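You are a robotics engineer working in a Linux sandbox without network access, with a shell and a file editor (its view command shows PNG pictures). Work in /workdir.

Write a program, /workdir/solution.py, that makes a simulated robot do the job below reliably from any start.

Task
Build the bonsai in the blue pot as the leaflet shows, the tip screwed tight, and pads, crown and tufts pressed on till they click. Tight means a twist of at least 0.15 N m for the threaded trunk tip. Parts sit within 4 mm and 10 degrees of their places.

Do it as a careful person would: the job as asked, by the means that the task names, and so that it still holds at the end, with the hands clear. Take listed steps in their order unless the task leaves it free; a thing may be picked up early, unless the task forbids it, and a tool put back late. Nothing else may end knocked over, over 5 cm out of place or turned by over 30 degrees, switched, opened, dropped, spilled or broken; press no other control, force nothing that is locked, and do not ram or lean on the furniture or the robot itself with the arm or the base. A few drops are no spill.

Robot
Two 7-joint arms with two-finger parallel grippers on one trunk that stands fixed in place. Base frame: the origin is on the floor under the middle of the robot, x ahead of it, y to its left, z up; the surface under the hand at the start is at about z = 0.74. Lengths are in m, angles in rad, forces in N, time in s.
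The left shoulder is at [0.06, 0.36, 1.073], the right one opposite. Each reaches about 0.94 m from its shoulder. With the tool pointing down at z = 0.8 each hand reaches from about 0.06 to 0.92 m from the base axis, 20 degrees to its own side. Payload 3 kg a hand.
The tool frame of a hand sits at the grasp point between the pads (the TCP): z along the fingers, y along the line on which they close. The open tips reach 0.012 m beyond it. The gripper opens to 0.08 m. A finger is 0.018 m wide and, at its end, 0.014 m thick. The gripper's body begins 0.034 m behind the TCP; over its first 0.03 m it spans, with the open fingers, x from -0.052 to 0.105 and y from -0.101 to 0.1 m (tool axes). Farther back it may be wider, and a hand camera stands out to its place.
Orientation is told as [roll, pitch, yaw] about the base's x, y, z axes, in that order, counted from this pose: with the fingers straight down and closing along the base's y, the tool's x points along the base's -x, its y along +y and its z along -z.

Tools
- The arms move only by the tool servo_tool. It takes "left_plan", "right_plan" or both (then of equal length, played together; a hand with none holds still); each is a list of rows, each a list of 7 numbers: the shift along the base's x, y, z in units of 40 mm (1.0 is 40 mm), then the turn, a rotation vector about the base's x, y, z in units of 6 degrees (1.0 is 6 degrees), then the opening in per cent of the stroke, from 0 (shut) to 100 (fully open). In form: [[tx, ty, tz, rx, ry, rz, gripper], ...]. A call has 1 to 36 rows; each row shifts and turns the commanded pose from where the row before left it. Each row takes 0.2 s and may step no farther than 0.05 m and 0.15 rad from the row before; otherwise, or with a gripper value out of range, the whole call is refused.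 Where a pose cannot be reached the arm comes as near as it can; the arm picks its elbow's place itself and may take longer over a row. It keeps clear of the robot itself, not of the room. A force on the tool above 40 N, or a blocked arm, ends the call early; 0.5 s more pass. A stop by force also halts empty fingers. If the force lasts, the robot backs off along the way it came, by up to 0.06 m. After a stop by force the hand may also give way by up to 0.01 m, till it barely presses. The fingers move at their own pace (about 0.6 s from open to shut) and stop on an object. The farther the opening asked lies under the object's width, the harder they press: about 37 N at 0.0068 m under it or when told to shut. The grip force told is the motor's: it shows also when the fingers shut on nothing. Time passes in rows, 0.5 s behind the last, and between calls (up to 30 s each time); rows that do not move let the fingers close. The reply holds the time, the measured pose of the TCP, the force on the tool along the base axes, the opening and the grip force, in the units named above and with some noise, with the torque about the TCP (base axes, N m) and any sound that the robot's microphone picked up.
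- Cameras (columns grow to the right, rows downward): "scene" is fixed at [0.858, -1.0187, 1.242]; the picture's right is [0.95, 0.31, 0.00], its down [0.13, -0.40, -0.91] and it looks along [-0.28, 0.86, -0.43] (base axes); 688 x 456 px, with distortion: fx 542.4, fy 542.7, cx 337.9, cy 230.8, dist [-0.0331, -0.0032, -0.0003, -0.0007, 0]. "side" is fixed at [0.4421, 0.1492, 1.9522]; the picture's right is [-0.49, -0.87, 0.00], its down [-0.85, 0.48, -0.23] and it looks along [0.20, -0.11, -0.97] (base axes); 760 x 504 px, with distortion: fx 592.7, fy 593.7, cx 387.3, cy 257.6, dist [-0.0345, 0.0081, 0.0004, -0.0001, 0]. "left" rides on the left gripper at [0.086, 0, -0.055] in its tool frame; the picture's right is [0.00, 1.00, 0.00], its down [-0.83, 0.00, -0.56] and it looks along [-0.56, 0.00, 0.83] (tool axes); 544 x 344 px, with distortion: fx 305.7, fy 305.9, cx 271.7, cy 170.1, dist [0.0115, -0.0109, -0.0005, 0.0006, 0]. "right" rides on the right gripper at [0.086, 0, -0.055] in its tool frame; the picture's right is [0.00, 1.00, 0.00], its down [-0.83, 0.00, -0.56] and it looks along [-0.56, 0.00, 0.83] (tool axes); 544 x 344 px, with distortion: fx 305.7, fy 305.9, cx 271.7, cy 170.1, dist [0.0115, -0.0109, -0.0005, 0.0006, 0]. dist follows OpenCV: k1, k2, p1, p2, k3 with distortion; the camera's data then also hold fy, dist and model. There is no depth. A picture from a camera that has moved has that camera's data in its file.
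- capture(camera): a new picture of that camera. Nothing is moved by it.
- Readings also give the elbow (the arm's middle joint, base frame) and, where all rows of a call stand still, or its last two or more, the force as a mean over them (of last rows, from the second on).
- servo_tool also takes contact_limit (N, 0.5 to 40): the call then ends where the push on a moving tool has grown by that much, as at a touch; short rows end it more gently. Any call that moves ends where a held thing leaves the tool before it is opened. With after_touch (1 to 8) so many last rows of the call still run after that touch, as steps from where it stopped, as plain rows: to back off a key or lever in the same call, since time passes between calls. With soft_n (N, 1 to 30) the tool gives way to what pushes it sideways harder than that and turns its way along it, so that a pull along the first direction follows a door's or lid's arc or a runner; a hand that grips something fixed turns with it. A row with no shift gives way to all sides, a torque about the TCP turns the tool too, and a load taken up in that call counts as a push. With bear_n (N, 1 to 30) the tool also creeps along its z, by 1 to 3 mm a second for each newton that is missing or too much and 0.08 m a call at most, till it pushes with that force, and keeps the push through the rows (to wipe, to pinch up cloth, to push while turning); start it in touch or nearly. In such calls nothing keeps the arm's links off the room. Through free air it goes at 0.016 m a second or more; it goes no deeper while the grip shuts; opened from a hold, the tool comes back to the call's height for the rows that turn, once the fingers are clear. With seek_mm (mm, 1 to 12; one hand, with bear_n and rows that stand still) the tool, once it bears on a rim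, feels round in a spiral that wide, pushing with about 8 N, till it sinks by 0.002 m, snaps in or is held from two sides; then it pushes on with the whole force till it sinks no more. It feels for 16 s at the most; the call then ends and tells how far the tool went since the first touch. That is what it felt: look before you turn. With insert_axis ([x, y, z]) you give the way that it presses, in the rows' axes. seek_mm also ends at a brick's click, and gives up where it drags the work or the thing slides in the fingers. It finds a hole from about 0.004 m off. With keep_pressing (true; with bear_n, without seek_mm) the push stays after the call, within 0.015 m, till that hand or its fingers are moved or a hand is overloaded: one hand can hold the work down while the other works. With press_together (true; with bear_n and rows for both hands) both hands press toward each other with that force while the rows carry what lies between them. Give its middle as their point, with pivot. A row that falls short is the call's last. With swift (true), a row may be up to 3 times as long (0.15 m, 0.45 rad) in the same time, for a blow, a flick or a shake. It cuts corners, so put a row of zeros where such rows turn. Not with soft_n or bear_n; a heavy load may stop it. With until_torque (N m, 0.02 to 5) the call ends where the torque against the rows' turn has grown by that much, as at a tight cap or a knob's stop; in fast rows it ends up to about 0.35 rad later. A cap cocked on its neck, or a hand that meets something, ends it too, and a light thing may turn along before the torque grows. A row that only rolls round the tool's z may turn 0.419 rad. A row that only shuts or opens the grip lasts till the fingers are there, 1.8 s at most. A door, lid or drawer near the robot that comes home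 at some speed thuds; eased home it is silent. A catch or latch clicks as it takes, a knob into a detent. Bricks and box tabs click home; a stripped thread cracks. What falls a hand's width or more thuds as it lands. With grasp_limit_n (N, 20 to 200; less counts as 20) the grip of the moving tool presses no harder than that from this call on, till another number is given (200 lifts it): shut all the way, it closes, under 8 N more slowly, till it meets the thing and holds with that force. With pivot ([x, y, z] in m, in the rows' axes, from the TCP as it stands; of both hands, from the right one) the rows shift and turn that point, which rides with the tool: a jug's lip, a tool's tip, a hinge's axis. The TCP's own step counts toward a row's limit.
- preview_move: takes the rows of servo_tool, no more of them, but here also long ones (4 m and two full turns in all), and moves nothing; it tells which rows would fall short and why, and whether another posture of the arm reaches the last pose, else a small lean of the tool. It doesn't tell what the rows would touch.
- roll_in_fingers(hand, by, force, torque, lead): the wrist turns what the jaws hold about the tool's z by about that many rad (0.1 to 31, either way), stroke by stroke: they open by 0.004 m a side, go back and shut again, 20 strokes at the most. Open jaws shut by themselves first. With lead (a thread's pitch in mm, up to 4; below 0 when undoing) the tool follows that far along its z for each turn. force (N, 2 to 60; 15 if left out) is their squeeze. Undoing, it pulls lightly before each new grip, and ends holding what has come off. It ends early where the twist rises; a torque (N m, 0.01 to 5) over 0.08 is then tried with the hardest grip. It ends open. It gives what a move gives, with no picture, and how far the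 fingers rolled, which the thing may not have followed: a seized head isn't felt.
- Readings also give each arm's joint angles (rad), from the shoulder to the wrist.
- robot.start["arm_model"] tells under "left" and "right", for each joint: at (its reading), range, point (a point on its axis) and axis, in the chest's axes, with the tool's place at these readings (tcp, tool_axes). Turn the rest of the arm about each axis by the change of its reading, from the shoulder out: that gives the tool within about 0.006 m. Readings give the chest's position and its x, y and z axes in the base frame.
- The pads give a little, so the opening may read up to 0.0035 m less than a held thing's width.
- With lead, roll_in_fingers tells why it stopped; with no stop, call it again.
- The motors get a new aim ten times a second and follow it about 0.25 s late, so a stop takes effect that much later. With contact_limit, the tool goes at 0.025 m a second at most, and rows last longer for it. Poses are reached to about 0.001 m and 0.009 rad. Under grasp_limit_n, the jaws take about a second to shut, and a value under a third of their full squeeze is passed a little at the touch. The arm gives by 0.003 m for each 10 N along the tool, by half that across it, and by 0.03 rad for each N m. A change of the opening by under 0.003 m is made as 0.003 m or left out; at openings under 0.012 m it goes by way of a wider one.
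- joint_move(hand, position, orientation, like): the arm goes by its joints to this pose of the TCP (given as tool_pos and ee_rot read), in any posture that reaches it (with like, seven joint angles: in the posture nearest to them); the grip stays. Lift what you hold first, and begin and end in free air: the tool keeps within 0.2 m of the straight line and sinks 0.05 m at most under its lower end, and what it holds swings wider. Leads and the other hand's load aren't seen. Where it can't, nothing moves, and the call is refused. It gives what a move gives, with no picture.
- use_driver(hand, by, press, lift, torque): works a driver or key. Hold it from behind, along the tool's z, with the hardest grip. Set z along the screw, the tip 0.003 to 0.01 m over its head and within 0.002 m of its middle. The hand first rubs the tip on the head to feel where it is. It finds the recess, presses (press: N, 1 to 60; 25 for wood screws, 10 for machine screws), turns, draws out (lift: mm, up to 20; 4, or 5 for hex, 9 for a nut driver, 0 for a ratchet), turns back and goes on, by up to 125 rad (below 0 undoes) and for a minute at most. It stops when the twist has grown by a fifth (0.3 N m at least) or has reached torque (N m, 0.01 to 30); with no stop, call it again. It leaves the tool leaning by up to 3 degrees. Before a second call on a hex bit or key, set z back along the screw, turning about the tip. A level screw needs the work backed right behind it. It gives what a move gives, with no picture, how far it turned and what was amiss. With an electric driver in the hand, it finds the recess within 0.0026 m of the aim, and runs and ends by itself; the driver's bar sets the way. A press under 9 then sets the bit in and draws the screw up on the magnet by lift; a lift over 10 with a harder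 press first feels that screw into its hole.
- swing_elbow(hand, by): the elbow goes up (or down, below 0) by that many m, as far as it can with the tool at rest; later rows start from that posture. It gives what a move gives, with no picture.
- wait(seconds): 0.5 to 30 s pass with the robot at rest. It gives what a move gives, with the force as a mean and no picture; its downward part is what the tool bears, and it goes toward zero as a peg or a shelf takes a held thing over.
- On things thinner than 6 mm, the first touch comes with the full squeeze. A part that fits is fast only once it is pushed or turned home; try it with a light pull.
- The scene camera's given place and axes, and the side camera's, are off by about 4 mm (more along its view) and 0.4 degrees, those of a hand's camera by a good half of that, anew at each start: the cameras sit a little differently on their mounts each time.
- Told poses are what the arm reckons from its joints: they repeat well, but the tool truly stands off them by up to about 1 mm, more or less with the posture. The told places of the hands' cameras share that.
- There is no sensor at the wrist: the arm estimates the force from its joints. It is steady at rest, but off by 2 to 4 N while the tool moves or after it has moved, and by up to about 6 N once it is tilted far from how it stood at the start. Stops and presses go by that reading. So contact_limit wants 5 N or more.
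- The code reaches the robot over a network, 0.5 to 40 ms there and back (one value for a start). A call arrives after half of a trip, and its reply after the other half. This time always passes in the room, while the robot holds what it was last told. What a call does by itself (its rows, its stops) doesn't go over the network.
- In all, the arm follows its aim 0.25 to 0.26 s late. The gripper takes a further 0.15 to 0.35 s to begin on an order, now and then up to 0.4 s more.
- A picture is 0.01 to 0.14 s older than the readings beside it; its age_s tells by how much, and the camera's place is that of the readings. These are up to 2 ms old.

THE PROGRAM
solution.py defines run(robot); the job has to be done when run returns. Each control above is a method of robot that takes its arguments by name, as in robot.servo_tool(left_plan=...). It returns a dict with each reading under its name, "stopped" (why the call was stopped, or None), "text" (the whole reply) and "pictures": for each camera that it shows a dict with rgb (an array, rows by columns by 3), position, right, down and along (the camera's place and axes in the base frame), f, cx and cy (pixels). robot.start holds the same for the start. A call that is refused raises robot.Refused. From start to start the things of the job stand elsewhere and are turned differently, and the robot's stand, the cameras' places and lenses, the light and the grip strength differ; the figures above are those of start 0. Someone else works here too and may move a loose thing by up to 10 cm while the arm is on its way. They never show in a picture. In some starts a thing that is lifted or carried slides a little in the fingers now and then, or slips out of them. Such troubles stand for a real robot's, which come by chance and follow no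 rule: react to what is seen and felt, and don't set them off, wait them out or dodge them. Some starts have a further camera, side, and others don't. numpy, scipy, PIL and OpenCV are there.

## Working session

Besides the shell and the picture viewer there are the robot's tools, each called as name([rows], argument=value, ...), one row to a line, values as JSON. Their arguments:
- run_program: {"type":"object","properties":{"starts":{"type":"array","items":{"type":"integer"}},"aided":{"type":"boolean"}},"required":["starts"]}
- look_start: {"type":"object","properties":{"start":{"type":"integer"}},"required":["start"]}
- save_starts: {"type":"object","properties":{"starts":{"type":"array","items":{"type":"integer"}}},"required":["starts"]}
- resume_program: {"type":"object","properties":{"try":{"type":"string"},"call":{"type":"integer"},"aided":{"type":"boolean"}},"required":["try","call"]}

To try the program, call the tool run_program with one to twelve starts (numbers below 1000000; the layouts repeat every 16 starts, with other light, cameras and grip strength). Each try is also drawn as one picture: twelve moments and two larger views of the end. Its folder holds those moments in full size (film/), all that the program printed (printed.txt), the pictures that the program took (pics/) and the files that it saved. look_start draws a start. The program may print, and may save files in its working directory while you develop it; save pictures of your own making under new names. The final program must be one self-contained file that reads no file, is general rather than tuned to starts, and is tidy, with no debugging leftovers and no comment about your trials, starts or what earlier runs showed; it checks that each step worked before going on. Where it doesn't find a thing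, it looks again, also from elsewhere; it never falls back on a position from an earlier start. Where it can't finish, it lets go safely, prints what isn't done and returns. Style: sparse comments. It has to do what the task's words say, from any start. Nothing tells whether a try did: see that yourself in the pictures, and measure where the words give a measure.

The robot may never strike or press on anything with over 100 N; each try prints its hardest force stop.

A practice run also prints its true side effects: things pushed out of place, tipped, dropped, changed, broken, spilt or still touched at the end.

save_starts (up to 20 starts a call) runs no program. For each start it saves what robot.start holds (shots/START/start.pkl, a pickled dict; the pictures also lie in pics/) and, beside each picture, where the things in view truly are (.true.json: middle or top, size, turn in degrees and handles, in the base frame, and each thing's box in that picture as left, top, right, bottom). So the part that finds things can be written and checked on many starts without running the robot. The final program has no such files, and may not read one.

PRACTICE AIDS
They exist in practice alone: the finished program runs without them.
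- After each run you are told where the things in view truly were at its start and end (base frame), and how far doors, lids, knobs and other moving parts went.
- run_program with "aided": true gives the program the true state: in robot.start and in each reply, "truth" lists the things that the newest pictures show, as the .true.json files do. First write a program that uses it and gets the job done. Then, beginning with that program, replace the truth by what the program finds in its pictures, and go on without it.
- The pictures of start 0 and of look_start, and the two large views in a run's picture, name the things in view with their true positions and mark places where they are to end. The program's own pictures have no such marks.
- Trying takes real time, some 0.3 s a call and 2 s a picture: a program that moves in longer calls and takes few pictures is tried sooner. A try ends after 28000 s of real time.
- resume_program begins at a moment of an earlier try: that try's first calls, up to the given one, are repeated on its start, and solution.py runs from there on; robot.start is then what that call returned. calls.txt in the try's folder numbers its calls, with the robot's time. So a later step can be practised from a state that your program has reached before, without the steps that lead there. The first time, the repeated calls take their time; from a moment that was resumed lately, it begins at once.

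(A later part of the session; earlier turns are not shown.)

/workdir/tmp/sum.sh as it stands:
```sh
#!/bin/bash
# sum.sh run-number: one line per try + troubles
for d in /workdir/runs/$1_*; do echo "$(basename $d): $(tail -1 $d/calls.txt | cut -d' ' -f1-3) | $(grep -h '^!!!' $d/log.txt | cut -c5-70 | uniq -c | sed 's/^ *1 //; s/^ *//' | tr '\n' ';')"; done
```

run_program(starts=[96,97,98,99,100,101,102,111])

```text
start 96: the program ran to its end; ended at 1250 s after 669 calls; force stops 0; side effects: none; picture: runs/039_start96/film.png
truly, at the start (base frame, m): glazed pot middle [0.72, -0.035, 0.839], turned -78.0 degrees; large rock middle [0.581, 0.051, 0.76], turned -60.0 degrees; medium rock middle [0.597, -0.028, 0.755], turned 109.0 degrees; small rock middle [0.511, -0.069, 0.753], turned -135.0 degrees; thickest trunk section middle [0.868, 0.169, 0.755], turned 86.0 degrees; thick trunk section middle [0.614, 0.353, 0.768], turned -4.0 degrees; medium trunk section middle [0.601, 0.156, 0.768], turned -91.0 degrees; thin trunk section middle [0.489, 0.243, 0.759], turned 76.0 degrees; thinnest trunk section middle [0.703, 0.189, 0.768], turned 4.0 degrees; blossom tuft middle [0.856, -0.023, 0.75], turned 152.0 degrees; blossom tuft middle [0.581, -0.191, 0.75], turned 3.0 degrees; foliage pad middle [0.683, -0.497, 0.75], turned 6.0 degrees; foliage pad middle [0.539, -0.296, 0.75], turned 144.0 degrees; foliage pad middle [0.563, -0.467, 0.75], turned 43.0 degrees; foliage pad middle [0.583, -0.094, 0.75], turned 0.0 degrees; foliage pad middle [0.788, -0.349, 0.75], turned 141.0 degrees
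truly, at the end (base frame, m): glazed pot middle [0.688, -0.056, 0.839], turned -101.0 degrees; large rock middle [0.642, -0.115, 0.797], turned 150.0 degrees; medium rock middle [0.703, -0.134, 0.792], turned -161.0 degrees; small rock middle [0.666, 0.021, 0.79], turned -159.0 degrees; thickest trunk section middle [0.717, -0.008, 0.817], turned -101.0 degrees; thick trunk section middle [0.702, -0.095, 0.843], turned -101.0 degrees; medium trunk section middle [0.735, -0.056, 0.869], turned -101.0 degrees; thin trunk section middle [0.711, -0.03, 0.895], turned -101.0 degrees; thinnest trunk section middle [0.7, -0.071, 0.921], turned -101.0 degrees; blossom tuft middle [0.655, -0.013, 0.796], turned 110.0 degrees; blossom tuft middle [0.644, -0.072, 0.796], turned 30.0 degrees; foliage pad middle [0.687, -0.101, 0.94], turned 107.0 degrees; foliage pad middle [0.722, -0.142, 0.862], turned 51.0 degrees; foliage pad middle [0.708, 0.005, 0.914], turned 152.0 degrees; foliage pad middle [0.664, -0.149, 0.862], turned 98.0 degrees; foliage pad middle [0.773, -0.092, 0.888], turned -68.0 degrees
The bonsai is built.

start 97: the program ran to its end; ended at 1431 s after 775 calls; force stops 0; side effects: none; picture: runs/039_start97/film.png
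truly, at the start (base frame, m): glazed pot middle [0.608, -0.198, 0.839], turned -112.0 degrees; large rock middle [0.46, -0.063, 0.76], turned -94.0 degrees; medium rock middle [0.291, -0.326, 0.755], turned 125.0 degrees; small rock middle [0.41, -0.093, 0.753], turned 151.0 degrees; thickest trunk section middle [0.479, 0.131, 0.768], turned 174.0 degrees; thick trunk section middle [0.493, 0.235, 0.768], turned -12.0 degrees; medium trunk section middle [0.353, 0.042, 0.758], turned -100.0 degrees; thin trunk section middle [0.648, 0.205, 0.768], turned 119.0 degrees; thinnest trunk section middle [0.525, 0.342, 0.759], turned 37.0 degrees; blossom tuft middle [0.316, -0.103, 0.75], turned -55.0 degrees; blossom tuft middle [0.369, -0.256, 0.75], turned 116.0 degrees; foliage pad middle [0.442, -0.325, 0.75], turned -92.0 degrees; foliage pad middle [0.366, -0.405, 0.75], turned 144.0 degrees; foliage pad middle [0.629, -0.533, 0.75], turned 93.0 degrees; foliage pad middle [0.377, -0.502, 0.75], turned 146.0 degrees; foliage pad middle [0.309, -0.627, 0.75], turned -169.0 degrees
truly, at the end (base frame, m): glazed pot middle [0.607, -0.204, 0.839], turned -119.0 degrees; large rock middle [0.547, -0.245, 0.797], turned -102.0 degrees; medium rock middle [0.595, -0.281, 0.792], turned 8.0 degrees; small rock middle [0.611, -0.123, 0.79], turned -46.0 degrees; thickest trunk section middle [0.649, -0.167, 0.817], turned -119.0 degrees; thick trunk section middle [0.609, -0.246, 0.843], turned -119.0 degrees; medium trunk section middle [0.653, -0.217, 0.869], turned -116.0 degrees; thin trunk section middle [0.637, -0.186, 0.895], turned -119.0 degrees; thinnest trunk section middle [0.613, -0.222, 0.921], turned -120.0 degrees; blossom tuft middle [0.59,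 -0.153, 0.796], turned -142.0 degrees; blossom tuft middle [0.56, -0.205, 0.796], turned -41.0 degrees; foliage pad middle [0.696, -0.144, 0.836], turned -49.0 degrees; foliage pad middle [0.613, -0.296, 0.862], turned 145.0 degrees; foliage pad middle [0.679, -0.262, 0.888], turned -133.0 degrees; foliage pad middle [0.701, -0.209, 0.888], turned -147.0 degrees; foliage pad middle [0.592, -0.246, 0.94], turned 152.0 degrees
small rock: the small rock is not where it was
blue section: the blue slipped out
pad on the yellow section: the pad slipped out
The bonsai is built.

start 98: the program ran to its end; ended at 1211 s after 672 calls; force stops 0; side effects: none; picture: runs/039_start98/film.png
truly, at the start (base frame, m): glazed pot middle [0.698, -0.032, 0.839], turned -92.0 degrees; large rock middle [0.538, -0.022, 0.76], turned -117.0 degrees; medium rock middle [0.685, -0.384, 0.755], turned 52.0 degrees; small rock middle [0.652, -0.178, 0.753], turned -96.0 degrees; thickest trunk section middle [0.565, 0.248, 0.768], turned -178.0 degrees; thick trunk section middle [0.547, 0.37, 0.763], turned 162.0 degrees; medium trunk section middle [0.551, 0.156, 0.768], turned -91.0 degrees; thin trunk section middle [0.691, 0.421, 0.759], turned 166.0 degrees; thinnest trunk section middle [0.809, 0.194, 0.759], turned 125.0 degrees; blossom tuft middle [0.725, -0.25, 0.75], turned 101.0 degrees; blossom tuft middle [0.462, 0.26, 0.75], turned -176.0 degrees; foliage pad middle [0.829, -0.3, 0.75], turned -15.0 degrees; foliage pad middle [0.62, -0.301, 0.75], turned -10.0 degrees; foliage pad middle [0.78, -0.39, 0.75], turned 99.0 degrees; foliage pad middle [0.501, -0.102, 0.75], turned 80.0 degrees; foliage pad middle [0.576, -0.109, 0.75], turned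 -10.0 degrees
truly, at the end (base frame, m): glazed pot middle [0.698, -0.033, 0.839], turned -92.0 degrees; large rock middle [0.66, -0.098, 0.797], turned 66.0 degrees; medium rock middle [0.723, -0.108, 0.792], turned -180.0 degrees; small rock middle [0.663, 0.04, 0.79], turned 133.0 degrees; thickest trunk section middle [0.718, 0.02, 0.817], turned -92.0 degrees; thick trunk section middle [0.718, -0.069, 0.843], turned -92.0 degrees; medium trunk section middle [0.745, -0.025, 0.869], turned -92.0 degrees; thin trunk section middle [0.716, -0.003, 0.895], turned -91.0 degrees; thinnest trunk section middle [0.712, -0.045, 0.921], turned -92.0 degrees; blossom tuft middle [0.657, -0.056, 0.796], turned 71.0 degrees; blossom tuft middle [0.659, 0.004, 0.796], turned -55.0 degrees; foliage pad middle [0.787, -0.055, 0.888], turned 75.0 degrees; foliage pad middle [0.745, -0.112, 0.862], turned -29.0 degrees; foliage pad middle [0.706, 0.031, 0.914], turned -141.0 degrees; foliage pad middle [0.691, 0.079, 0.836], turned 160.0 degrees; foliage pad middle [0.749, 0.062, 0.836], turned -111.0 degrees
large rock: the orange is not where it was
The bonsai is built.

start 99: the program ran to its end; ended at 1283 s after 695 calls; force stops 0; side effects: none; picture: runs/039_start99/film.png
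truly, at the start (base frame, m): glazed pot middle [0.695, 0.02, 0.839], turned -90.0 degrees; large rock middle [0.525, 0.0, 0.76], turned -59.0 degrees; medium rock middle [0.873, -0.017, 0.755], turned 90.0 degrees; small rock middle [0.813, -0.119, 0.753], turned -165.0 degrees; thickest trunk section middle [0.591, 0.277, 0.766], turned 19.0 degrees; thick trunk section middle [0.683, 0.53, 0.755], turned -11.0 degrees; medium trunk section middle [0.484, 0.104, 0.756], turned 102.0 degrees; thin trunk section middle [0.789, 0.277, 0.759], turned 161.0 degrees; thinnest trunk section middle [0.701, 0.175, 0.768], turned -14.0 degrees; blossom tuft middle [0.469, -0.082, 0.75], turned 69.0 degrees; blossom tuft middle [0.576, 0.08, 0.75], turned -85.0 degrees; foliage pad middle [0.504, -0.42, 0.75], turned -44.0 degrees; foliage pad middle [0.501, -0.3, 0.75], turned 81.0 degrees; foliage pad middle [0.629, -0.32, 0.75], turned 78.0 degrees; foliage pad middle [0.685, -0.197, 0.75], turned -66.0 degrees; foliage pad middle [0.816, -0.023, 0.75], turned -178.0 degrees
truly, at the end (base frame, m): glazed pot middle [0.658, 0.019, 0.839], turned -109.0 degrees; large rock middle [0.604, -0.033, 0.797], turned 156.0 degrees; medium rock middle [0.66, -0.06, 0.792], turned 116.0 degrees; small rock middle [0.648, 0.098, 0.79], turned -32.0 degrees; thickest trunk section middle [0.693, 0.063, 0.817], turned -109.0 degrees; thick trunk section middle [0.667, -0.022, 0.843], turned -109.0 degrees; medium trunk section middle [0.705, 0.013, 0.869], turned -108.0 degrees; thin trunk section middle [0.684, 0.042, 0.895], turned -109.0 degrees; thinnest trunk section middle [0.667, 0.003, 0.921], turned -109.0 degrees; blossom tuft middle [0.632, 0.066, 0.796], turned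 180.0 degrees; blossom tuft middle [0.612, 0.009, 0.796], turned -24.0 degrees; foliage pad middle [0.651, -0.026, 0.94], turned -113.0 degrees; foliage pad middle [0.737, -0.027, 0.888], turned 61.0 degrees; foliage pad middle [0.68, -0.071, 0.862], turned 19.0 degrees; foliage pad middle [0.734, 0.094, 0.836], turned 40.0 degrees; foliage pad middle [0.621, -0.07, 0.862], turned 33.0 degrees
pad on the red section: the pad is not where it was
The bonsai is built.

start 100: the program ran to its end; ended at 1249 s after 678 calls; force stops 0; side effects: none; picture: runs/039_start100/film.png
truly, at the start (base frame, m): glazed pot middle [0.745, 0.07, 0.839], turned -90.0 degrees; large rock middle [0.597, 0.145, 0.76], turned -84.0 degrees; medium rock middle [0.55, 0.09, 0.755], turned 71.0 degrees; small rock middle [0.639, -0.031, 0.753], turned -148.0 degrees; thickest trunk section middle [0.615, 0.348, 0.768], turned -178.0 degrees; thick trunk section middle [0.578, 0.54, 0.755], turned -3.0 degrees; medium trunk section middle [0.649, 0.233, 0.764], turned 179.0 degrees; thin trunk section middle [0.843, 0.405, 0.759], turned 83.0 degrees; thinnest trunk section middle [0.736, 0.533, 0.759], turned -144.0 degrees; blossom tuft middle [0.524, 0.167, 0.75], turned -66.0 degrees; blossom tuft middle [0.6, 0.029, 0.75], turned -100.0 degrees; foliage pad middle [0.539, -0.14, 0.75], turned 178.0 degrees; foliage pad middle [0.555, -0.054, 0.75], turned 125.0 degrees; foliage pad middle [0.667, -0.338, 0.75], turned -67.0 degrees; foliage pad middle [0.914, -0.229, 0.75], turned -69.0 degrees; foliage pad middle [0.835, -0.11, 0.75], turned -94.0 degrees
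truly, at the end (base frame, m): glazed pot middle [0.786, 0.069, 0.839], turned -108.0 degrees; large rock middle [0.734, 0.015, 0.797], turned 113.0 degrees; medium rock middle [0.789, -0.011, 0.792], turned 34.0 degrees; small rock middle [0.775, 0.148, 0.79], turned -98.0 degrees; thickest trunk section middle [0.821, 0.113, 0.817], turned -108.0 degrees; thick trunk section middle [0.797, 0.028, 0.843], turned -108.0 degrees; medium trunk section middle [0.834, 0.063, 0.869], turned -108.0 degrees; thin trunk section middle [0.812, 0.092, 0.895], turned -107.0 degrees; thinnest trunk section middle [0.797, 0.053, 0.921], turned -107.0 degrees; blossom tuft middle [0.759, 0.115, 0.796], turned 173.0 degrees; blossom tuft middle [0.741, 0.058, 0.796], turned -29.0 degrees; foliage pad middle [0.539, -0.14, 0.75], turned 178.0 degrees; foliage pad middle [0.555, -0.054, 0.75], turned 125.0 degrees; foliage pad middle [0.667, -0.338, 0.75], turned -67.0 degrees; foliage pad middle [0.914, -0.229, 0.75], turned -69.0 degrees; foliage pad middle [0.835, -0.11, 0.75], turned -94.0 degrees
tip: no grasp takes the tip to its place
tip: no grasp takes the tip to its place
tip: no grasp takes the tip to its place
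tip: no grasp takes the tip to its place
tip: no grasp takes the tip to its place
tip: no grasp takes the tip to its place
tip: no grasp takes the tip to its place
tip: no grasp takes the tip to its place
Not done: tip, pad on the red section, pad on the red section, pad on the yellow section, pad on the yellow section, pad on the blue section, pad on the blue section, pad on the white section, pad on the orange section, crown on the tip

start 101: the program ran to its end; ended at 1252 s after 681 calls; force stops 0; side effects: none; picture: runs/039_start101/film.png
truly, at the start (base frame, m): glazed pot middle [0.663, -0.081, 0.839], turned -171.0 degrees; large rock middle [0.485, -0.114, 0.76], turned -110.0 degrees; medium rock middle [0.553, 0.073, 0.755], turned -115.0 degrees; small rock middle [0.411, -0.298, 0.753], turned 115.0 degrees; thickest trunk section middle [0.454, 0.267, 0.768], turned -176.0 degrees; thick trunk section middle [0.476, 0.41, 0.763], turned -160.0 degrees; medium trunk section middle [0.444, 0.174, 0.768], turned -89.0 degrees; thin trunk section middle [0.704, 0.231, 0.759], turned 109.0 degrees; thinnest trunk section middle [0.6, 0.191, 0.768], turned -105.0 degrees; blossom tuft middle [0.347, 0.046, 0.75], turned 97.0 degrees; blossom tuft middle [0.432, -0.054, 0.75], turned -45.0 degrees; foliage pad middle [0.389, -0.145, 0.75], turned -26.0 degrees; foliage pad middle [0.638, -0.376, 0.75], turned 14.0 degrees; foliage pad middle [0.411, -0.411, 0.75], turned 124.0 degrees; foliage pad middle [0.699, -0.25, 0.75], turned -5.0 degrees; foliage pad middle [0.604, -0.296, 0.75], turned 153.0 degrees
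truly, at the end (base frame, m): glazed pot middle [0.663, -0.08, 0.839], turned -170.0 degrees; large rock middle [0.591, -0.058, 0.797], turned 42.0 degrees; medium rock middle [0.595, -0.121, 0.792], turned 109.0 degrees; small rock middle [0.729, -0.032, 0.79], turned -109.0 degrees; thickest trunk section middle [0.719, -0.09, 0.817], turned -172.0 degrees; thick trunk section middle [0.632, -0.108, 0.843], turned -170.0 degrees; medium trunk section middle [0.681, -0.124, 0.869], turned -170.0 degrees; thin trunk section middle [0.696, -0.092, 0.895], turned -170.0 degrees; thinnest trunk section middle [0.654, -0.096, 0.921], turned -170.0 degrees; blossom tuft middle [0.691, -0.034, 0.796], turned 149.0 degrees; blossom tuft middle [0.632, -0.045, 0.796], turned 116.0 degrees; foliage pad middle [0.661, -0.172, 0.888], turned -56.0 degrees; foliage pad middle [0.716, -0.157, 0.888], turned -46.0 degrees; foliage pad middle [0.728, -0.076, 0.914], turned 104.0 degrees; foliage pad middle [0.765, -0.113, 0.836], turned 96.0 degrees; foliage pad middle [0.773, -0.053, 0.836], turned 114.0 degrees
medium rock: the medium rock slipped out
The bonsai is built.

start 102: the program ran to its end; ended at 1352 s after 846 calls; force stops 0; side effects: none; picture: runs/039_start102/film.png
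truly, at the start (base frame, m): glazed pot middle [0.736, 0.109, 0.839], turned 110.0 degrees; large rock middle [0.583, 0.181, 0.76], turned -73.0 degrees; medium rock middle [0.497, 0.022, 0.755], turned 107.0 degrees; small rock middle [0.545, 0.093, 0.753], turned -73.0 degrees; thickest trunk section middle [0.565, 0.398, 0.768], turned -178.0 degrees; thick trunk section middle [0.564, 0.503, 0.768], turned -4.0 degrees; medium trunk section middle [0.551, 0.306, 0.768], turned -91.0 degrees; thin trunk section middle [0.768, 0.547, 0.759], turned 55.0 degrees; thinnest trunk section middle [0.809, 0.435, 0.759], turned -15.0 degrees; blossom tuft middle [0.52, 0.223, 0.75], turned 87.0 degrees; blossom tuft middle [0.456, 0.382, 0.75], turned -158.0 degrees; foliage pad middle [0.789, -0.124, 0.75], turned -119.0 degrees; foliage pad middle [0.593, -0.104, 0.75], turned -72.0 degrees; foliage pad middle [0.499, -0.348, 0.75], turned -53.0 degrees; foliage pad middle [0.669, -0.215, 0.75], turned 132.0 degrees; foliage pad middle [0.872, -0.224, 0.75], turned 98.0 degrees
truly, at the end (base frame, m): glazed pot middle [0.734, 0.108, 0.839], turned 111.0 degrees; large rock middle [0.741, 0.184, 0.797], turned -27.0 degrees; medium rock middle [0.683, 0.167, 0.792], turned -111.0 degrees; small rock middle [0.794, 0.054, 0.79], turned -82.0 degrees; thickest trunk section middle [0.735, 0.052, 0.817], turned 111.0 degrees; thick trunk section middle [0.701, 0.134, 0.843], turned 111.0 degrees; medium trunk section middle [0.694, 0.082, 0.869], turned 112.0 degrees; thin trunk section middle [0.729, 0.074, 0.895], turned 111.0 degrees; thinnest trunk section middle [0.717, 0.115, 0.921], turned 110.0 degrees; blossom tuft middle [0.763, 0.145, 0.796], turned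 88.0 degrees; blossom tuft middle [0.784, 0.089, 0.796], turned 172.0 degrees; foliage pad middle [0.784, 0.008, 0.836], turned 142.0 degrees; foliage pad middle [0.706, 0.2, 0.862], turned -3.0 degrees; foliage pad middle [0.712, 0.147, 0.94], turned -82.0 degrees; foliage pad middle [0.66, 0.163, 0.862], turned -37.0 degrees; foliage pad middle [0.643, 0.093, 0.888], turned 149.0 degrees
large rock: the large rock slipped out
The bonsai is built.

start 111: the program ran to its end; ended at 1191 s after 623 calls; force stops 0; side effects: none; picture: runs/039_start111/film.png
truly, at the start (base frame, m): glazed pot middle [0.645, 0.02, 0.839], turned -90.0 degrees; large rock middle [0.466, -0.048, 0.76], turned -95.0 degrees; medium rock middle [0.478, -0.109, 0.755], turned 139.0 degrees; small rock middle [0.545, 0.113, 0.753], turned -102.0 degrees; thickest trunk section middle [0.475, 0.285, 0.767], turned -152.0 degrees; thick trunk section middle [0.615, 0.377, 0.764], turned -106.0 degrees; medium trunk section middle [0.451, 0.161, 0.76], turned -83.0 degrees; thin trunk section middle [0.891, 0.11, 0.759], turned -69.0 degrees; thinnest trunk section middle [0.63, 0.2, 0.768], turned -25.0 degrees; blossom tuft middle [0.521, 0.039, 0.75], turned -14.0 degrees; blossom tuft middle [0.551, -0.211, 0.75], turned -55.0 degrees; foliage pad middle [0.778, -0.3, 0.75], turned -176.0 degrees; foliage pad middle [0.638, -0.218, 0.75], turned -175.0 degrees; foliage pad middle [0.596, -0.308, 0.75], turned -149.0 degrees; foliage pad middle [0.778, 0.073, 0.75], turned 83.0 degrees; foliage pad middle [0.553, -0.455, 0.75], turned -149.0 degrees
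truly, at the end (base frame, m): glazed pot middle [0.645, 0.019, 0.839], turned -91.0 degrees; large rock middle [0.611, -0.047, 0.797], turned 169.0 degrees; medium rock middle [0.673, -0.054, 0.792], turned -102.0 degrees; small rock middle [0.61, 0.093, 0.79], turned 27.0 degrees; thickest trunk section middle [0.664, 0.072, 0.817], turned -90.0 degrees; thick trunk section middle [0.667, -0.017, 0.843], turned -90.0 degrees; medium trunk section middle [0.691, 0.029, 0.869], turned -88.0 degrees; thin trunk section middle [0.663, 0.049, 0.895], turned -90.0 degrees; blossom tuft middle [0.605, -0.005, 0.796], turned 55.0 degrees; blossom tuft middle [0.605, 0.055, 0.796], turned 34.0 degrees; foliage pad middle [0.736, 0.002, 0.888], turned -5.0 degrees; foliage pad middle [0.636, 0.131, 0.836], turned -45.0 degrees; foliage pad middle [0.694, -0.059, 0.862], turned -168.0 degrees; foliage pad middle [0.638, -0.077, 0.862], turned 5.0 degrees; foliage pad middle [0.653, 0.083, 0.914], turned -29.0 degrees; foliage pad middle [0.694, 0.115, 0.836], turned 127.0 degrees
The bonsai is built.
```

```bash
cd /workdir; tmp/sum.sh 039
```

```text
039_start100: 678 1249.5 s | 8 tip: no grasp takes the tip to its place;Not done: tip, pad on the red section, pad on the red section, pad;
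039_start101: 681 1252.0 s | medium rock: the medium rock slipped out;The bonsai is built.;
039_start102: 846 1351.9 s | large rock: the large rock slipped out;The bonsai is built.;
039_start111: 623 1190.9 s | The bonsai is built.;
039_start96: 669 1250.5 s | The bonsai is built.;
039_start97: 775 1430.9 s | small rock: the small rock is not where it was;blue section: the blue slipped out;pad on the yellow section: the pad slipped out;The bonsai is built.;
039_start98: 672 1210.9 s | large rock: the orange is not where it was;The bonsai is built.;
039_start99: 695 1283.4 s | pad on the red section: the pad is not where it was;The bonsai is built.;
```

```bash
cd /workdir; wc -l src/*.py; cat tmp/mk.sh; cat tmp/sum.sh; cat tmp/tr.sh; ls runs | tail -12; cat runs/039_start100/log.txt | cut -c1-220 | head -120
```

```text
   104 src/a_base.py
   244 src/b_models.py
   255 src/c_view.py
   109 src/d_arm.py
   215 src/e_hand.py
   285 src/f_find.py
   186 src/g_bench.py
   134 src/h_plan.py
   611 src/i_job.py
  2143 total
#!/bin/bash
# mk.sh [extra files]: builds solution.py
cd /workdir; cat src/[a-z]_*.py "$@" > solution.py; python3 -m py_compile solution.py && wc -l solution.py
#!/bin/bash
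# sum.sh run-number: one line per try + troubles
for d in /workdir/runs/$1_*; do echo "$(basename $d): $(tail -1 $d/calls.txt | cut -d' ' -f1-3) | $(grep -h '^!!!' $d/log.txt | cut -c5-70 | uniq -c | sed 's/^ *1 //; s/^ *//' | tr '\n' ';')"; done
#!/bin/bash
# tr.sh run [n]: context of troubles
grep -B${2:-5} '^!!!' /workdir/runs/$1/log.txt | grep -v '^--' | sed 's/; the commanded pose is now the measured one//; s/| heard None //; s/  */ /g' | cut -c1-${3:-230} | grep -v 'Not done\|is built'
035_start88
036_start88
037_start88
038_start88
039_start100
039_start101
039_start102
039_start111
039_start96
039_start97
039_start98
039_start99
[47|5|c32]     elbow 3 right [0.27, 0.67, 0.44, 1.55, -1.03, 0.68, -1.86] [0.4, 0.64, 0.26, 1.56, -0.91, 0.61, -1.9]
[85|10|c50] pot [745.6  69.2 740. ] z[0.0, 0.0, 1.0] h-90.0 mounts [array([ 0.1, -0.1, -1.5,  3.5, -3.7, -1.8,  4.2]), array([ 2.1, -1.6,  1.3,  1.3,  6.4, -2.8,  0.2])]
[85|10|c50] loose 20 [('crown', 630, -220, 0), ('pad', 913, -230, 0), ('pad', 725, -133, 0), ('pad', 833, -110, 0), ('pad', 793, -423, 0), ('pad', 668, -340, 0), ('pad', 538, -140, 0), ('pad', 543, -360, 0), ('pad', 555,
[85|34|c50] >> shift_pot [-34.6  20.    0. ]mm [  0.   0. -20.]deg
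[85|34|c50] >> move_aside ('tuft', array([600. ,  27.5]))
[85|34|c50] plan tuft left cost 0.23 lean -0 w 28 at [0. 0. 5.] drop 0 from [600.   27.5 754. ] z[0.0, 0.0, -1.0] h160.0 to [522.5   7.5 754. ] z[0.0, 0.0, -1.0] h120.0
[119|35|c53]    part [21] [0.1 1.7 0. ]mm [-0. -0. -0.]deg share 0.98 n58 last 0.98 n58
[121|35|c55]    part [21, 22] [0.  0.1 0. ]mm [ 0. -0. -0.]deg share 0.99 n139 last 0.98 n81
[129|35|c61]   took tuft w 0.0257 grip 34.3
[137|35|c65] >> move_aside ('blue', array([648.2, 266.7]))
[137|37|c65] plan blue left cost 1.10 lean -0 w 35 at [ 0.  0. 11.] drop 0 from [644.9 259.7 776. ] z[0.01, 0.23, -0.97] h99.4 to [ 597.1 -100.6  765. ] z[0.0, 0.0, -1.0] h160.0
[142|37|c67]    part [23] [-0.1  0.5  1.1]mm [0.3 0.7 0.1]deg share 0.94 n286 last 0.94 n286
[143|37|c69]    part [23, 24] [-0.1  0.4  1.2]mm [0.3 0.  0. ]deg share 0.96 n611 last 0.98 n323
[151|37|c74]   took blue w 0.0318 grip 34.4
[184|38|c94]     elbow 2 left [-0.01, -0.9, -0.35, 2.76, -0.29, 1.26, -0.15] [-0.27, -0.85, -0.13, 2.77, -0.11, 1.22, -0.32]
[195|45|c106] pot [745.1  68.8 740.5] z[0.0, 0.0, 1.0] h-89.9 mounts [array([ 0.1, -0.1, -1.5,  3.5, -3.7, -1.8,  4.2]), array([ 2.1, -1.6,  1.3,  1.3,  6.4, -2.8,  0.2])]
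[195|45|c106] loose 20 [('crown', 630, -220, 0), ('pad', 725, -133, 0), ('pad', 833, -110, 0), ('pad', 913, -230, 0), ('pad', 793, -423, 0), ('pad', 668, -340, 0), ('pad', 555, -55, 0), ('pad', 538, -140, 0), ('pad', 543
[210|45|c109]    pot [37] [0.  1.1 0.1]mm [ 0.   0.  -0.1]deg share 0.96 n706 last 0.96 n706
[224|45|c117]    pot [38] [ 1.3 -2.2  0.3]mm [ 0.   0.  -0.1]deg share 0.97 n682 last 0.97 n682
[224|45|c117] >> move_aside ('tip', array([862.3,  -1.3]))
[224|64|c117] >> shift_pot [-1.9  2.6  0. ]mm [0. 0. 0.]deg
[243|64|c119]    pot [39] [-0.2 -0.1  0.3]mm [-0.  0.  0.]deg share 0.96 n709 last 0.96 n709
[258|64|c129]    pot [40] [ 0.9 -0.8  0.5]mm [-0.   0.  -0.1]deg share 0.97 n674 last 0.97 n674
[258|64|c129] >> make_room 
[258|71|c129] >> move_aside ('white', array([848.6, 426.3]))
[258|82|c129] plan white left cost 2.52 lean 15 w 13 at [12.3 55.3 16.7] drop 0 from [847.9 369.6 771.7] z[0.27, -0.02, -0.96] h173.2 to [ 509.  -216.2  773.2] z[0.0, -0.26, -0.97] h90.0
[281|82|c132]    part [41] [-1.2  0.6  2.4]mm [-0.3  0.6 -0.5]deg share 1.00 n273 last 1.00 n273
[283|82|c134]    part [41, 42] [ 0.1  0.2 -0.2]mm [ 0.  -0.2  0. ]deg share 0.98 n526 last 0.98 n256
[291|82|c141]   took white w 0.0105 grip 33.8
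[303|83|c146]     elbow 3 left [0.6, 0.61, 0.34, 1.61, -0.05, 0.75, -0.68] [0.59, 0.61, 0.34, 1.61, -0.05, 0.75, -0.68]
[344|90|c176] pot [788.   67.5 740. ] z[-0.0, 0.0, 1.0] h-108.5 mounts [array([ 0.1, -0.1, -1.5,  3.5, -3.7, -1.8,  4.2]), array([ 2.1, -1.6,  1.3,  1.3,  6.4, -2.8,  0.2])]
[344|90|c176] loose 20 [('crown', 630, -223, 0), ('pad', 725, -133, 0), ('pad', 833, -110, 0), ('pad', 538, -140, 0), ('pad', 913, -230, 0), ('pad', 668, -340, 0), ('pad', 555, -55, 0), ('pad', 543, -360, 0), ('pad', 793
[344|93|c176] >> move_aside ('tip', array([865.5,  -1.8]))
[344|101|c176] == 0 large rock
[344|108|c176] plan large rock left cost 0.58 lean -8 w 36 at [0.  0.  7.5] drop 0 from [594.9 142.8 766.2] z[0.14, 0.02, -0.99] h8.3 to [735.6  16.3 803.9] z[-0.12, -0.06, -0.99] h-155.1
[378|108|c180]    part [55] [-1.3  1.7 -0. ]mm [-0.  0. -0.]deg share 0.69 n67 last 0.69 n67
[380|108|c182]    part [55, 56] [ 2.1 -1.   0.1]mm [ 0. -0.  0.]deg share 0.78 n168 last 0.77 n100
[388|108|c190]    held [57] [ 2.5  0.8 -1.8]mm [0.2 0.6 0. ]deg share 0.91 n79 last 0.91 n79
[390|108|c191]   took large rock w 0.0343 grip 34.3
[398|110|c193]    held [58] [-1.3  0.3  0. ]mm [0.2 0.3 0. ]deg share 0.96 n77 last 0.96 n77
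[398|110|c193]    pot [58] [0.3 0.5 0.1]mm [-0.  -0.  -0.1]deg share 0.99 n567 last 0.99 n567
[400|110|c195]    held [59] [ 0.1 -0.1 -1.5]mm [-0.   0.5 -0. ]deg share 0.97 n70 last 0.97 n70
[400|110|c195]    pot [58, 59] [-0.1  0.3  0.4]mm [-0.1  0.   0. ]deg share 0.98 n1168 last 0.99 n601
[405|110|c199]   lowered to -0.7 (asked -3) off [-0.4  0.2 -0.7]mm [ 0.1  0.  -0.1]deg F [-0.5, 1.0, 4.2] w 0.0343
[408|110|c201] >> confirm 
[408|110|c202]    pot [60] [-0.   0.1  0.1]mm [-0. -0.  0.]deg share 0.95 n583 last 0.95 n583
[408|110|c202]    built [60] [-0.  -0.   0.5]mm [0. 0. 0.]deg share 0.97 n87 last 0.97 n87
[408|110|c202] == 1 medium rock
[408|126|c202] plan medium rock right cost 1.29 lean 8 w 28 at [0.  0.  7.5] drop 0 from [549.1  87.3 762.3] z[0.0, 0.14, -0.99] h-91.6 to [790.5 -11.6 799.9] z[0.09, 0.11, -0.99] h-130.0
[433|126|c206]     elbow 3 left [0.25, -1.0, -0.57, 2.75, -0.48, 1.34, 0.04] [-0.17, -0.86, -0.22, 2.77, -0.18, 1.23, -0.25]
[439|126|c208]    part [61] [ 2.6 -0.6 -0. ]mm [ 0. -0. -0.]deg share 0.89 n62 last 0.89 n62
[441|126|c211]    part [61, 62] [0.2 0.4 0.1]mm [-0. -0. -0.]deg share 0.86 n150 last 0.88 n88
[446|126|c216]    held [63] [-1.6 -0.5 -0.9]mm [-0.   0.7  0. ]deg share 1.00 n61 last 1.00 n61
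[448|126|c217]   took medium rock w 0.027 grip 34.0
[450|126|c219]    held [64] [ 0.5 -0.3  0.2]mm [0. 0. 0.]deg share 0.94 n62 last 0.94 n62
[450|126|c219]    pot [64] [-0.  -0.7  0.3]mm [-0.   0.   0.2]deg share 0.92 n718 last 0.92 n718
[452|126|c221]    held [65] [-0.  -0.2  0. ]mm [-0.   0.4  0. ]deg share 1.00 n61 last 1.00 n61
[452|126|c221]    pot [64, 65] [0.  0.2 0.1]mm [-0. -0. -0.]deg share 0.85 n1398 last 0.79 n682
[459|126|c228]   lowered to -0.1 (asked -3) off [ 0.2  0.5 -0.1]mm [-0.  -0.3 -0.2]deg F [-0.9, 2.7, 4.6] w 0.027
[462|126|c230] >> confirm 
[462|126|c231]    pot [66] [ 0.4  0.4 -0. ]mm [ 0.  -0.   0.1]deg share 0.81 n655 last 0.81 n655
[462|126|c231]    built [66] [ 0.  -0.1 -0.4]mm [ 0.  -0.   0.1]deg share 0.86 n78 last 0.86 n78
[462|126|c231] == 2 small rock
[462|141|c231] plan small rock left cost 1.28 lean -0 w 22 at [0.  0.  7.5] drop 0 from [638.9 -30.4 760.4] z[-0.0, 0.0, -1.0] h62.3 to [777.2 147.9 798. ] z[-0.0, 0.0, -1.0] h110.0
[490|141|c235]    part [67] [1.3 0.2 0. ]mm [ 0. -0.  0.]deg share 0.74 n46 last 0.74 n46
[491|141|c237]    part [67, 68] [ 0.  -0.4  0.1]mm [ 0. -0. -0.]deg share 0.81 n113 last 0.79 n67
[498|141|c244]    held [69] [-0.2 -0.1 -1.8]mm [-0.   0.2  0. ]deg share 1.00 n47 last 1.00 n47
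[500|141|c245]   took small rock w 0.0198 grip 33.8
[504|141|c248]    held [70] [ 0.5 -0.1 -0.6]mm [-0.   0.1 -0. ]deg share 0.98 n46 last 0.98 n46
[504|141|c248]    pot [70] [-0.5 -0.3  0.5]mm [-0.  -0.  -0.2]deg share 0.96 n530 last 0.96 n530
[506|141|c251]    held [71] [ 0.9  0.  -0.7]mm [ 0.   0.1 -0. ]deg share 1.00 n47 last 1.00 n47
[506|141|c251]    pot [70, 71] [-0.1  0.2  0.7]mm [-0. -0. -0.]deg share 0.95 n1047 last 0.95 n515
[512|142|c256]   lowered to -1.5 (asked -3) off [ 0.3 -0.6 -1.5]mm [ 0.1 -0.1  0.2]deg F [-1.9, -1.6, 3.9] w 0.0198
[515|142|c258] >> confirm 
[515|142|c259]    pot [72] [-0.3  0.6  0.9]mm [-0.  -0.   0.3]deg share 0.94 n546 last 0.94 n546
[515|142|c259]    built [72] [ 0.1 -0.1  0.2]mm [-0.  0. -0.]deg share 0.94 n62 last 0.94 n62
[515|142|c259] == 3 tuft
[515|146|c259] plan tuft left cost 0.90 lean -0 w 28 at [0.  0.  7.5] drop 0 from [522.5   5.  756.5] z[0.0, 0.0, -1.0] h110.0 to [742.3  58.6 802.8] z[0.0, 0.0, -1.0] h-140.0
[524|146|c262]    part [73] [ 0.2  1.7 -0. ]mm [-0. -0.  0.]deg share 1.00 n58 last 1.00 n58
[526|146|c266]    part [73, 74] [ 0.1 -0.1  0. ]mm [ 0. -0.  0.]deg share 0.99 n137 last 0.99 n79
[536|146|c275]   took tuft w 0.0255 grip 34.3
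[542|146|c278]    held [75] [ 0.9  0.1 -0.5]mm [ 0.  -0.2 -0. ]deg share 0.97 n58 last 0.97 n58
[542|146|c278]    pot [75] [-0.1 -0.4  0. ]mm [-0. -0.  0.]deg share 0.98 n627 last 0.98 n627
[543|146|c280]    held [76] [ 0.9  0.3 -0.7]mm [ 0.  -0.1  0. ]deg share 0.97 n58 last 0.97 n58
[543|146|c280]    pot [75, 76] [0.  0.1 0.3]mm [-0. -0. -0.]deg share 0.96 n1285 last 0.95 n660
[548|146|c284]   lowered to 0.6 (asked -2) off [0.1 0.  0.6]mm [ 0.1  0.1 -0.1]deg F [-1.1, 0.5, 6.5] w 0.0255
[550|146|c285]   pressed 19 seek 0 off [0.1 0.  0.3]mm [-0.   0.  -0.1]deg F [-7.3, 3.4, 18.8] w 0.0255
[550|146|c286]     left stopped: None | heard snap F [-11.9, 5.2, 25.3] w 0.0255 z 0.8031 []
[552|146|c286]   pressed 24 seek 0 off [-0.1  0.2 -0.3]mm [ 0.1  0.1 -0.2]deg F [-11.9, 5.2, 25.3] w 0.0255
[556|146|c288] == 4 tuft
[556|149|c288] plan tuft left cost 0.90 lean -0 w 28 at [0.  0.  7.5] drop 0 from [522.5 165.  756.5] z[0.0, 0.0, -1.0] h-150.0 to [761.1 115.3 802.8] z[0.0, 0.0, -1.0] h90.0
[561|149|c290]    part [77] [1.1 1.4 0. ]mm [-0.  0. -0.]deg share 0.98 n57 last 0.98 n57
[564|149|c294]    part [77, 78] [0.  0.1 0. ]mm [-0. -0. -0.]deg share 0.99 n136 last 0.99 n79
[572|149|c300]   took tuft w 0.026 grip 34.3
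[577|150|c302]    held [79] [ 1.4  0.3 -1.3]mm [ 0.  -0.3  0. ]deg share 0.98 n60 last 0.98 n60
[577|150|c302]    pot [79] [-0.1 -0.   0.4]mm [-0. -0.  0.]deg share 0.95 n619 last 0.95 n619
[580|150|c306]    held [80] [ 1.2  0.4 -1.7]mm [ 0.  -0.2 -0. ]deg share 0.98 n59 last 0.98 n59
[580|150|c306]    pot [79, 80] [0.1 0.2 0.9]mm [-0. -0. -0.]deg share 0.94 n1282 last 0.93 n662
[583|150|c308]   lowered to 5.7 (asked -2) off [-0.2  0.2  5.7]mm [-0.1  0.   0.3]deg F [1.4, 0.3, -0.8] w 0.0257
[583|150|c309]     left stopped: stopped in row 3 (left hand): it sank and bears again, or is held from two sides; the commanded pose is now the measured one | heard None F [0.0, 0.3, 1.9] w 0.0257 z 0.8041 [(' first tou
[589|150|c309]   pressed 19 seek 6 off [-1.2  0.4  0.2]mm [ 0.  -0.4 -0.1]deg F [0.0, 0.3, 1.9] w 0.0257
[589|150|c310]     left stopped: None | heard snap F [-11.6, 5.2, 24.2] w 0.0257 z 0.8029 []
[591|150|c310]   pressed 24 seek 0 off [-1.1  0.6 -1. ]mm [ 0.1 -0.7 -0. ]deg F [-11.6, 5.2, 24.2] w 0.0257
[595|150|c312] == 5 red section
[595|150|c312] plan red left cost 2.17 lean -41 w 41 at [ 0.  0. 11.] drop 33 from [579.  352.4 770.2] z[-0.61, -0.25, -0.75] h-157.9 to [805.8  80.6 819.8] z[0.02, -0.66, -0.75] h-88.4
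[600|150|c314]    part [81] [0.6 0.8 0.9]mm [ 0.1 -0.2 -0.8]deg share 0.65 n256 last 0.65 n256
[604|151|c318]    part [81, 82] [-0.  -0.1  0.2]mm [-0.1  0.1  0.1]deg share 0.71 n537 last 0.78 n280
[611|151|c323]   took red w 0.0377 grip 33.6
[614|151|c325]    held [83] [ 0.4  0.2 -0.3]mm [0.5 1.4 0.7]deg share 0.96 n192 last 0.96 n192
[614|151|c325]    pot [83] [-0.7 -0.6 -0.1]mm [ 0.  -0.   0.5]deg share 1.00 n198 last 1.00 n198
[618|151|c329]    held [84] [-0.3 -0.5 -0.1]mm [ 0.3 -0.5  0.2]deg share 0.93 n193 last 0.93 n193
[618|151|c329]    pot [83, 84] [ 0.   0.2 -0.1]mm [0. 0. 0.]deg share 1.00 n470 last 1.00 n273
[625|151|c331]   lowered to 33.8 (asked 33) off [ 0.1  1.2 33.8]mm [0.2 0.1 0. ]deg F [0.6, 2.8, 0.1] w 0.0377
[630|151|c333] >> confirm 
[630|151|c334]    pot [85] [-0.2  0.  -0.1]mm [-0.   0.   0.1]deg share 0.84 n652 last 0.84 n652
[630|151|c334]    built [85] [0.1 0.2 1.8]mm [-0.1 -0.   0.7]deg share 0.78 n142 last 0.78 n142
[630|151|c334] == 6 yellow section
[630|152|c334] plan yellow left cost 1.97 lean -41 w 38 at [ 0.  0. 11.] drop 7 from [542.2 532.7 761.7] z[-0.69, 0.26, -0.68] h153.6 to [799.4  65.2 845.8] z[0.4, 0.52, -0.75] h52.2
[636|152|c336]    part [86] [ 0.  -0.2  1.3]mm [-0.7 -0.4  0.2]deg share 0.85 n216 last 0.85 n216
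[639|152|c340]    part [86, 87] [ 0.1 -0.2  1. ]mm [0.1 0.3 0.2]deg share 0.89 n473 last 0.98 n254
```

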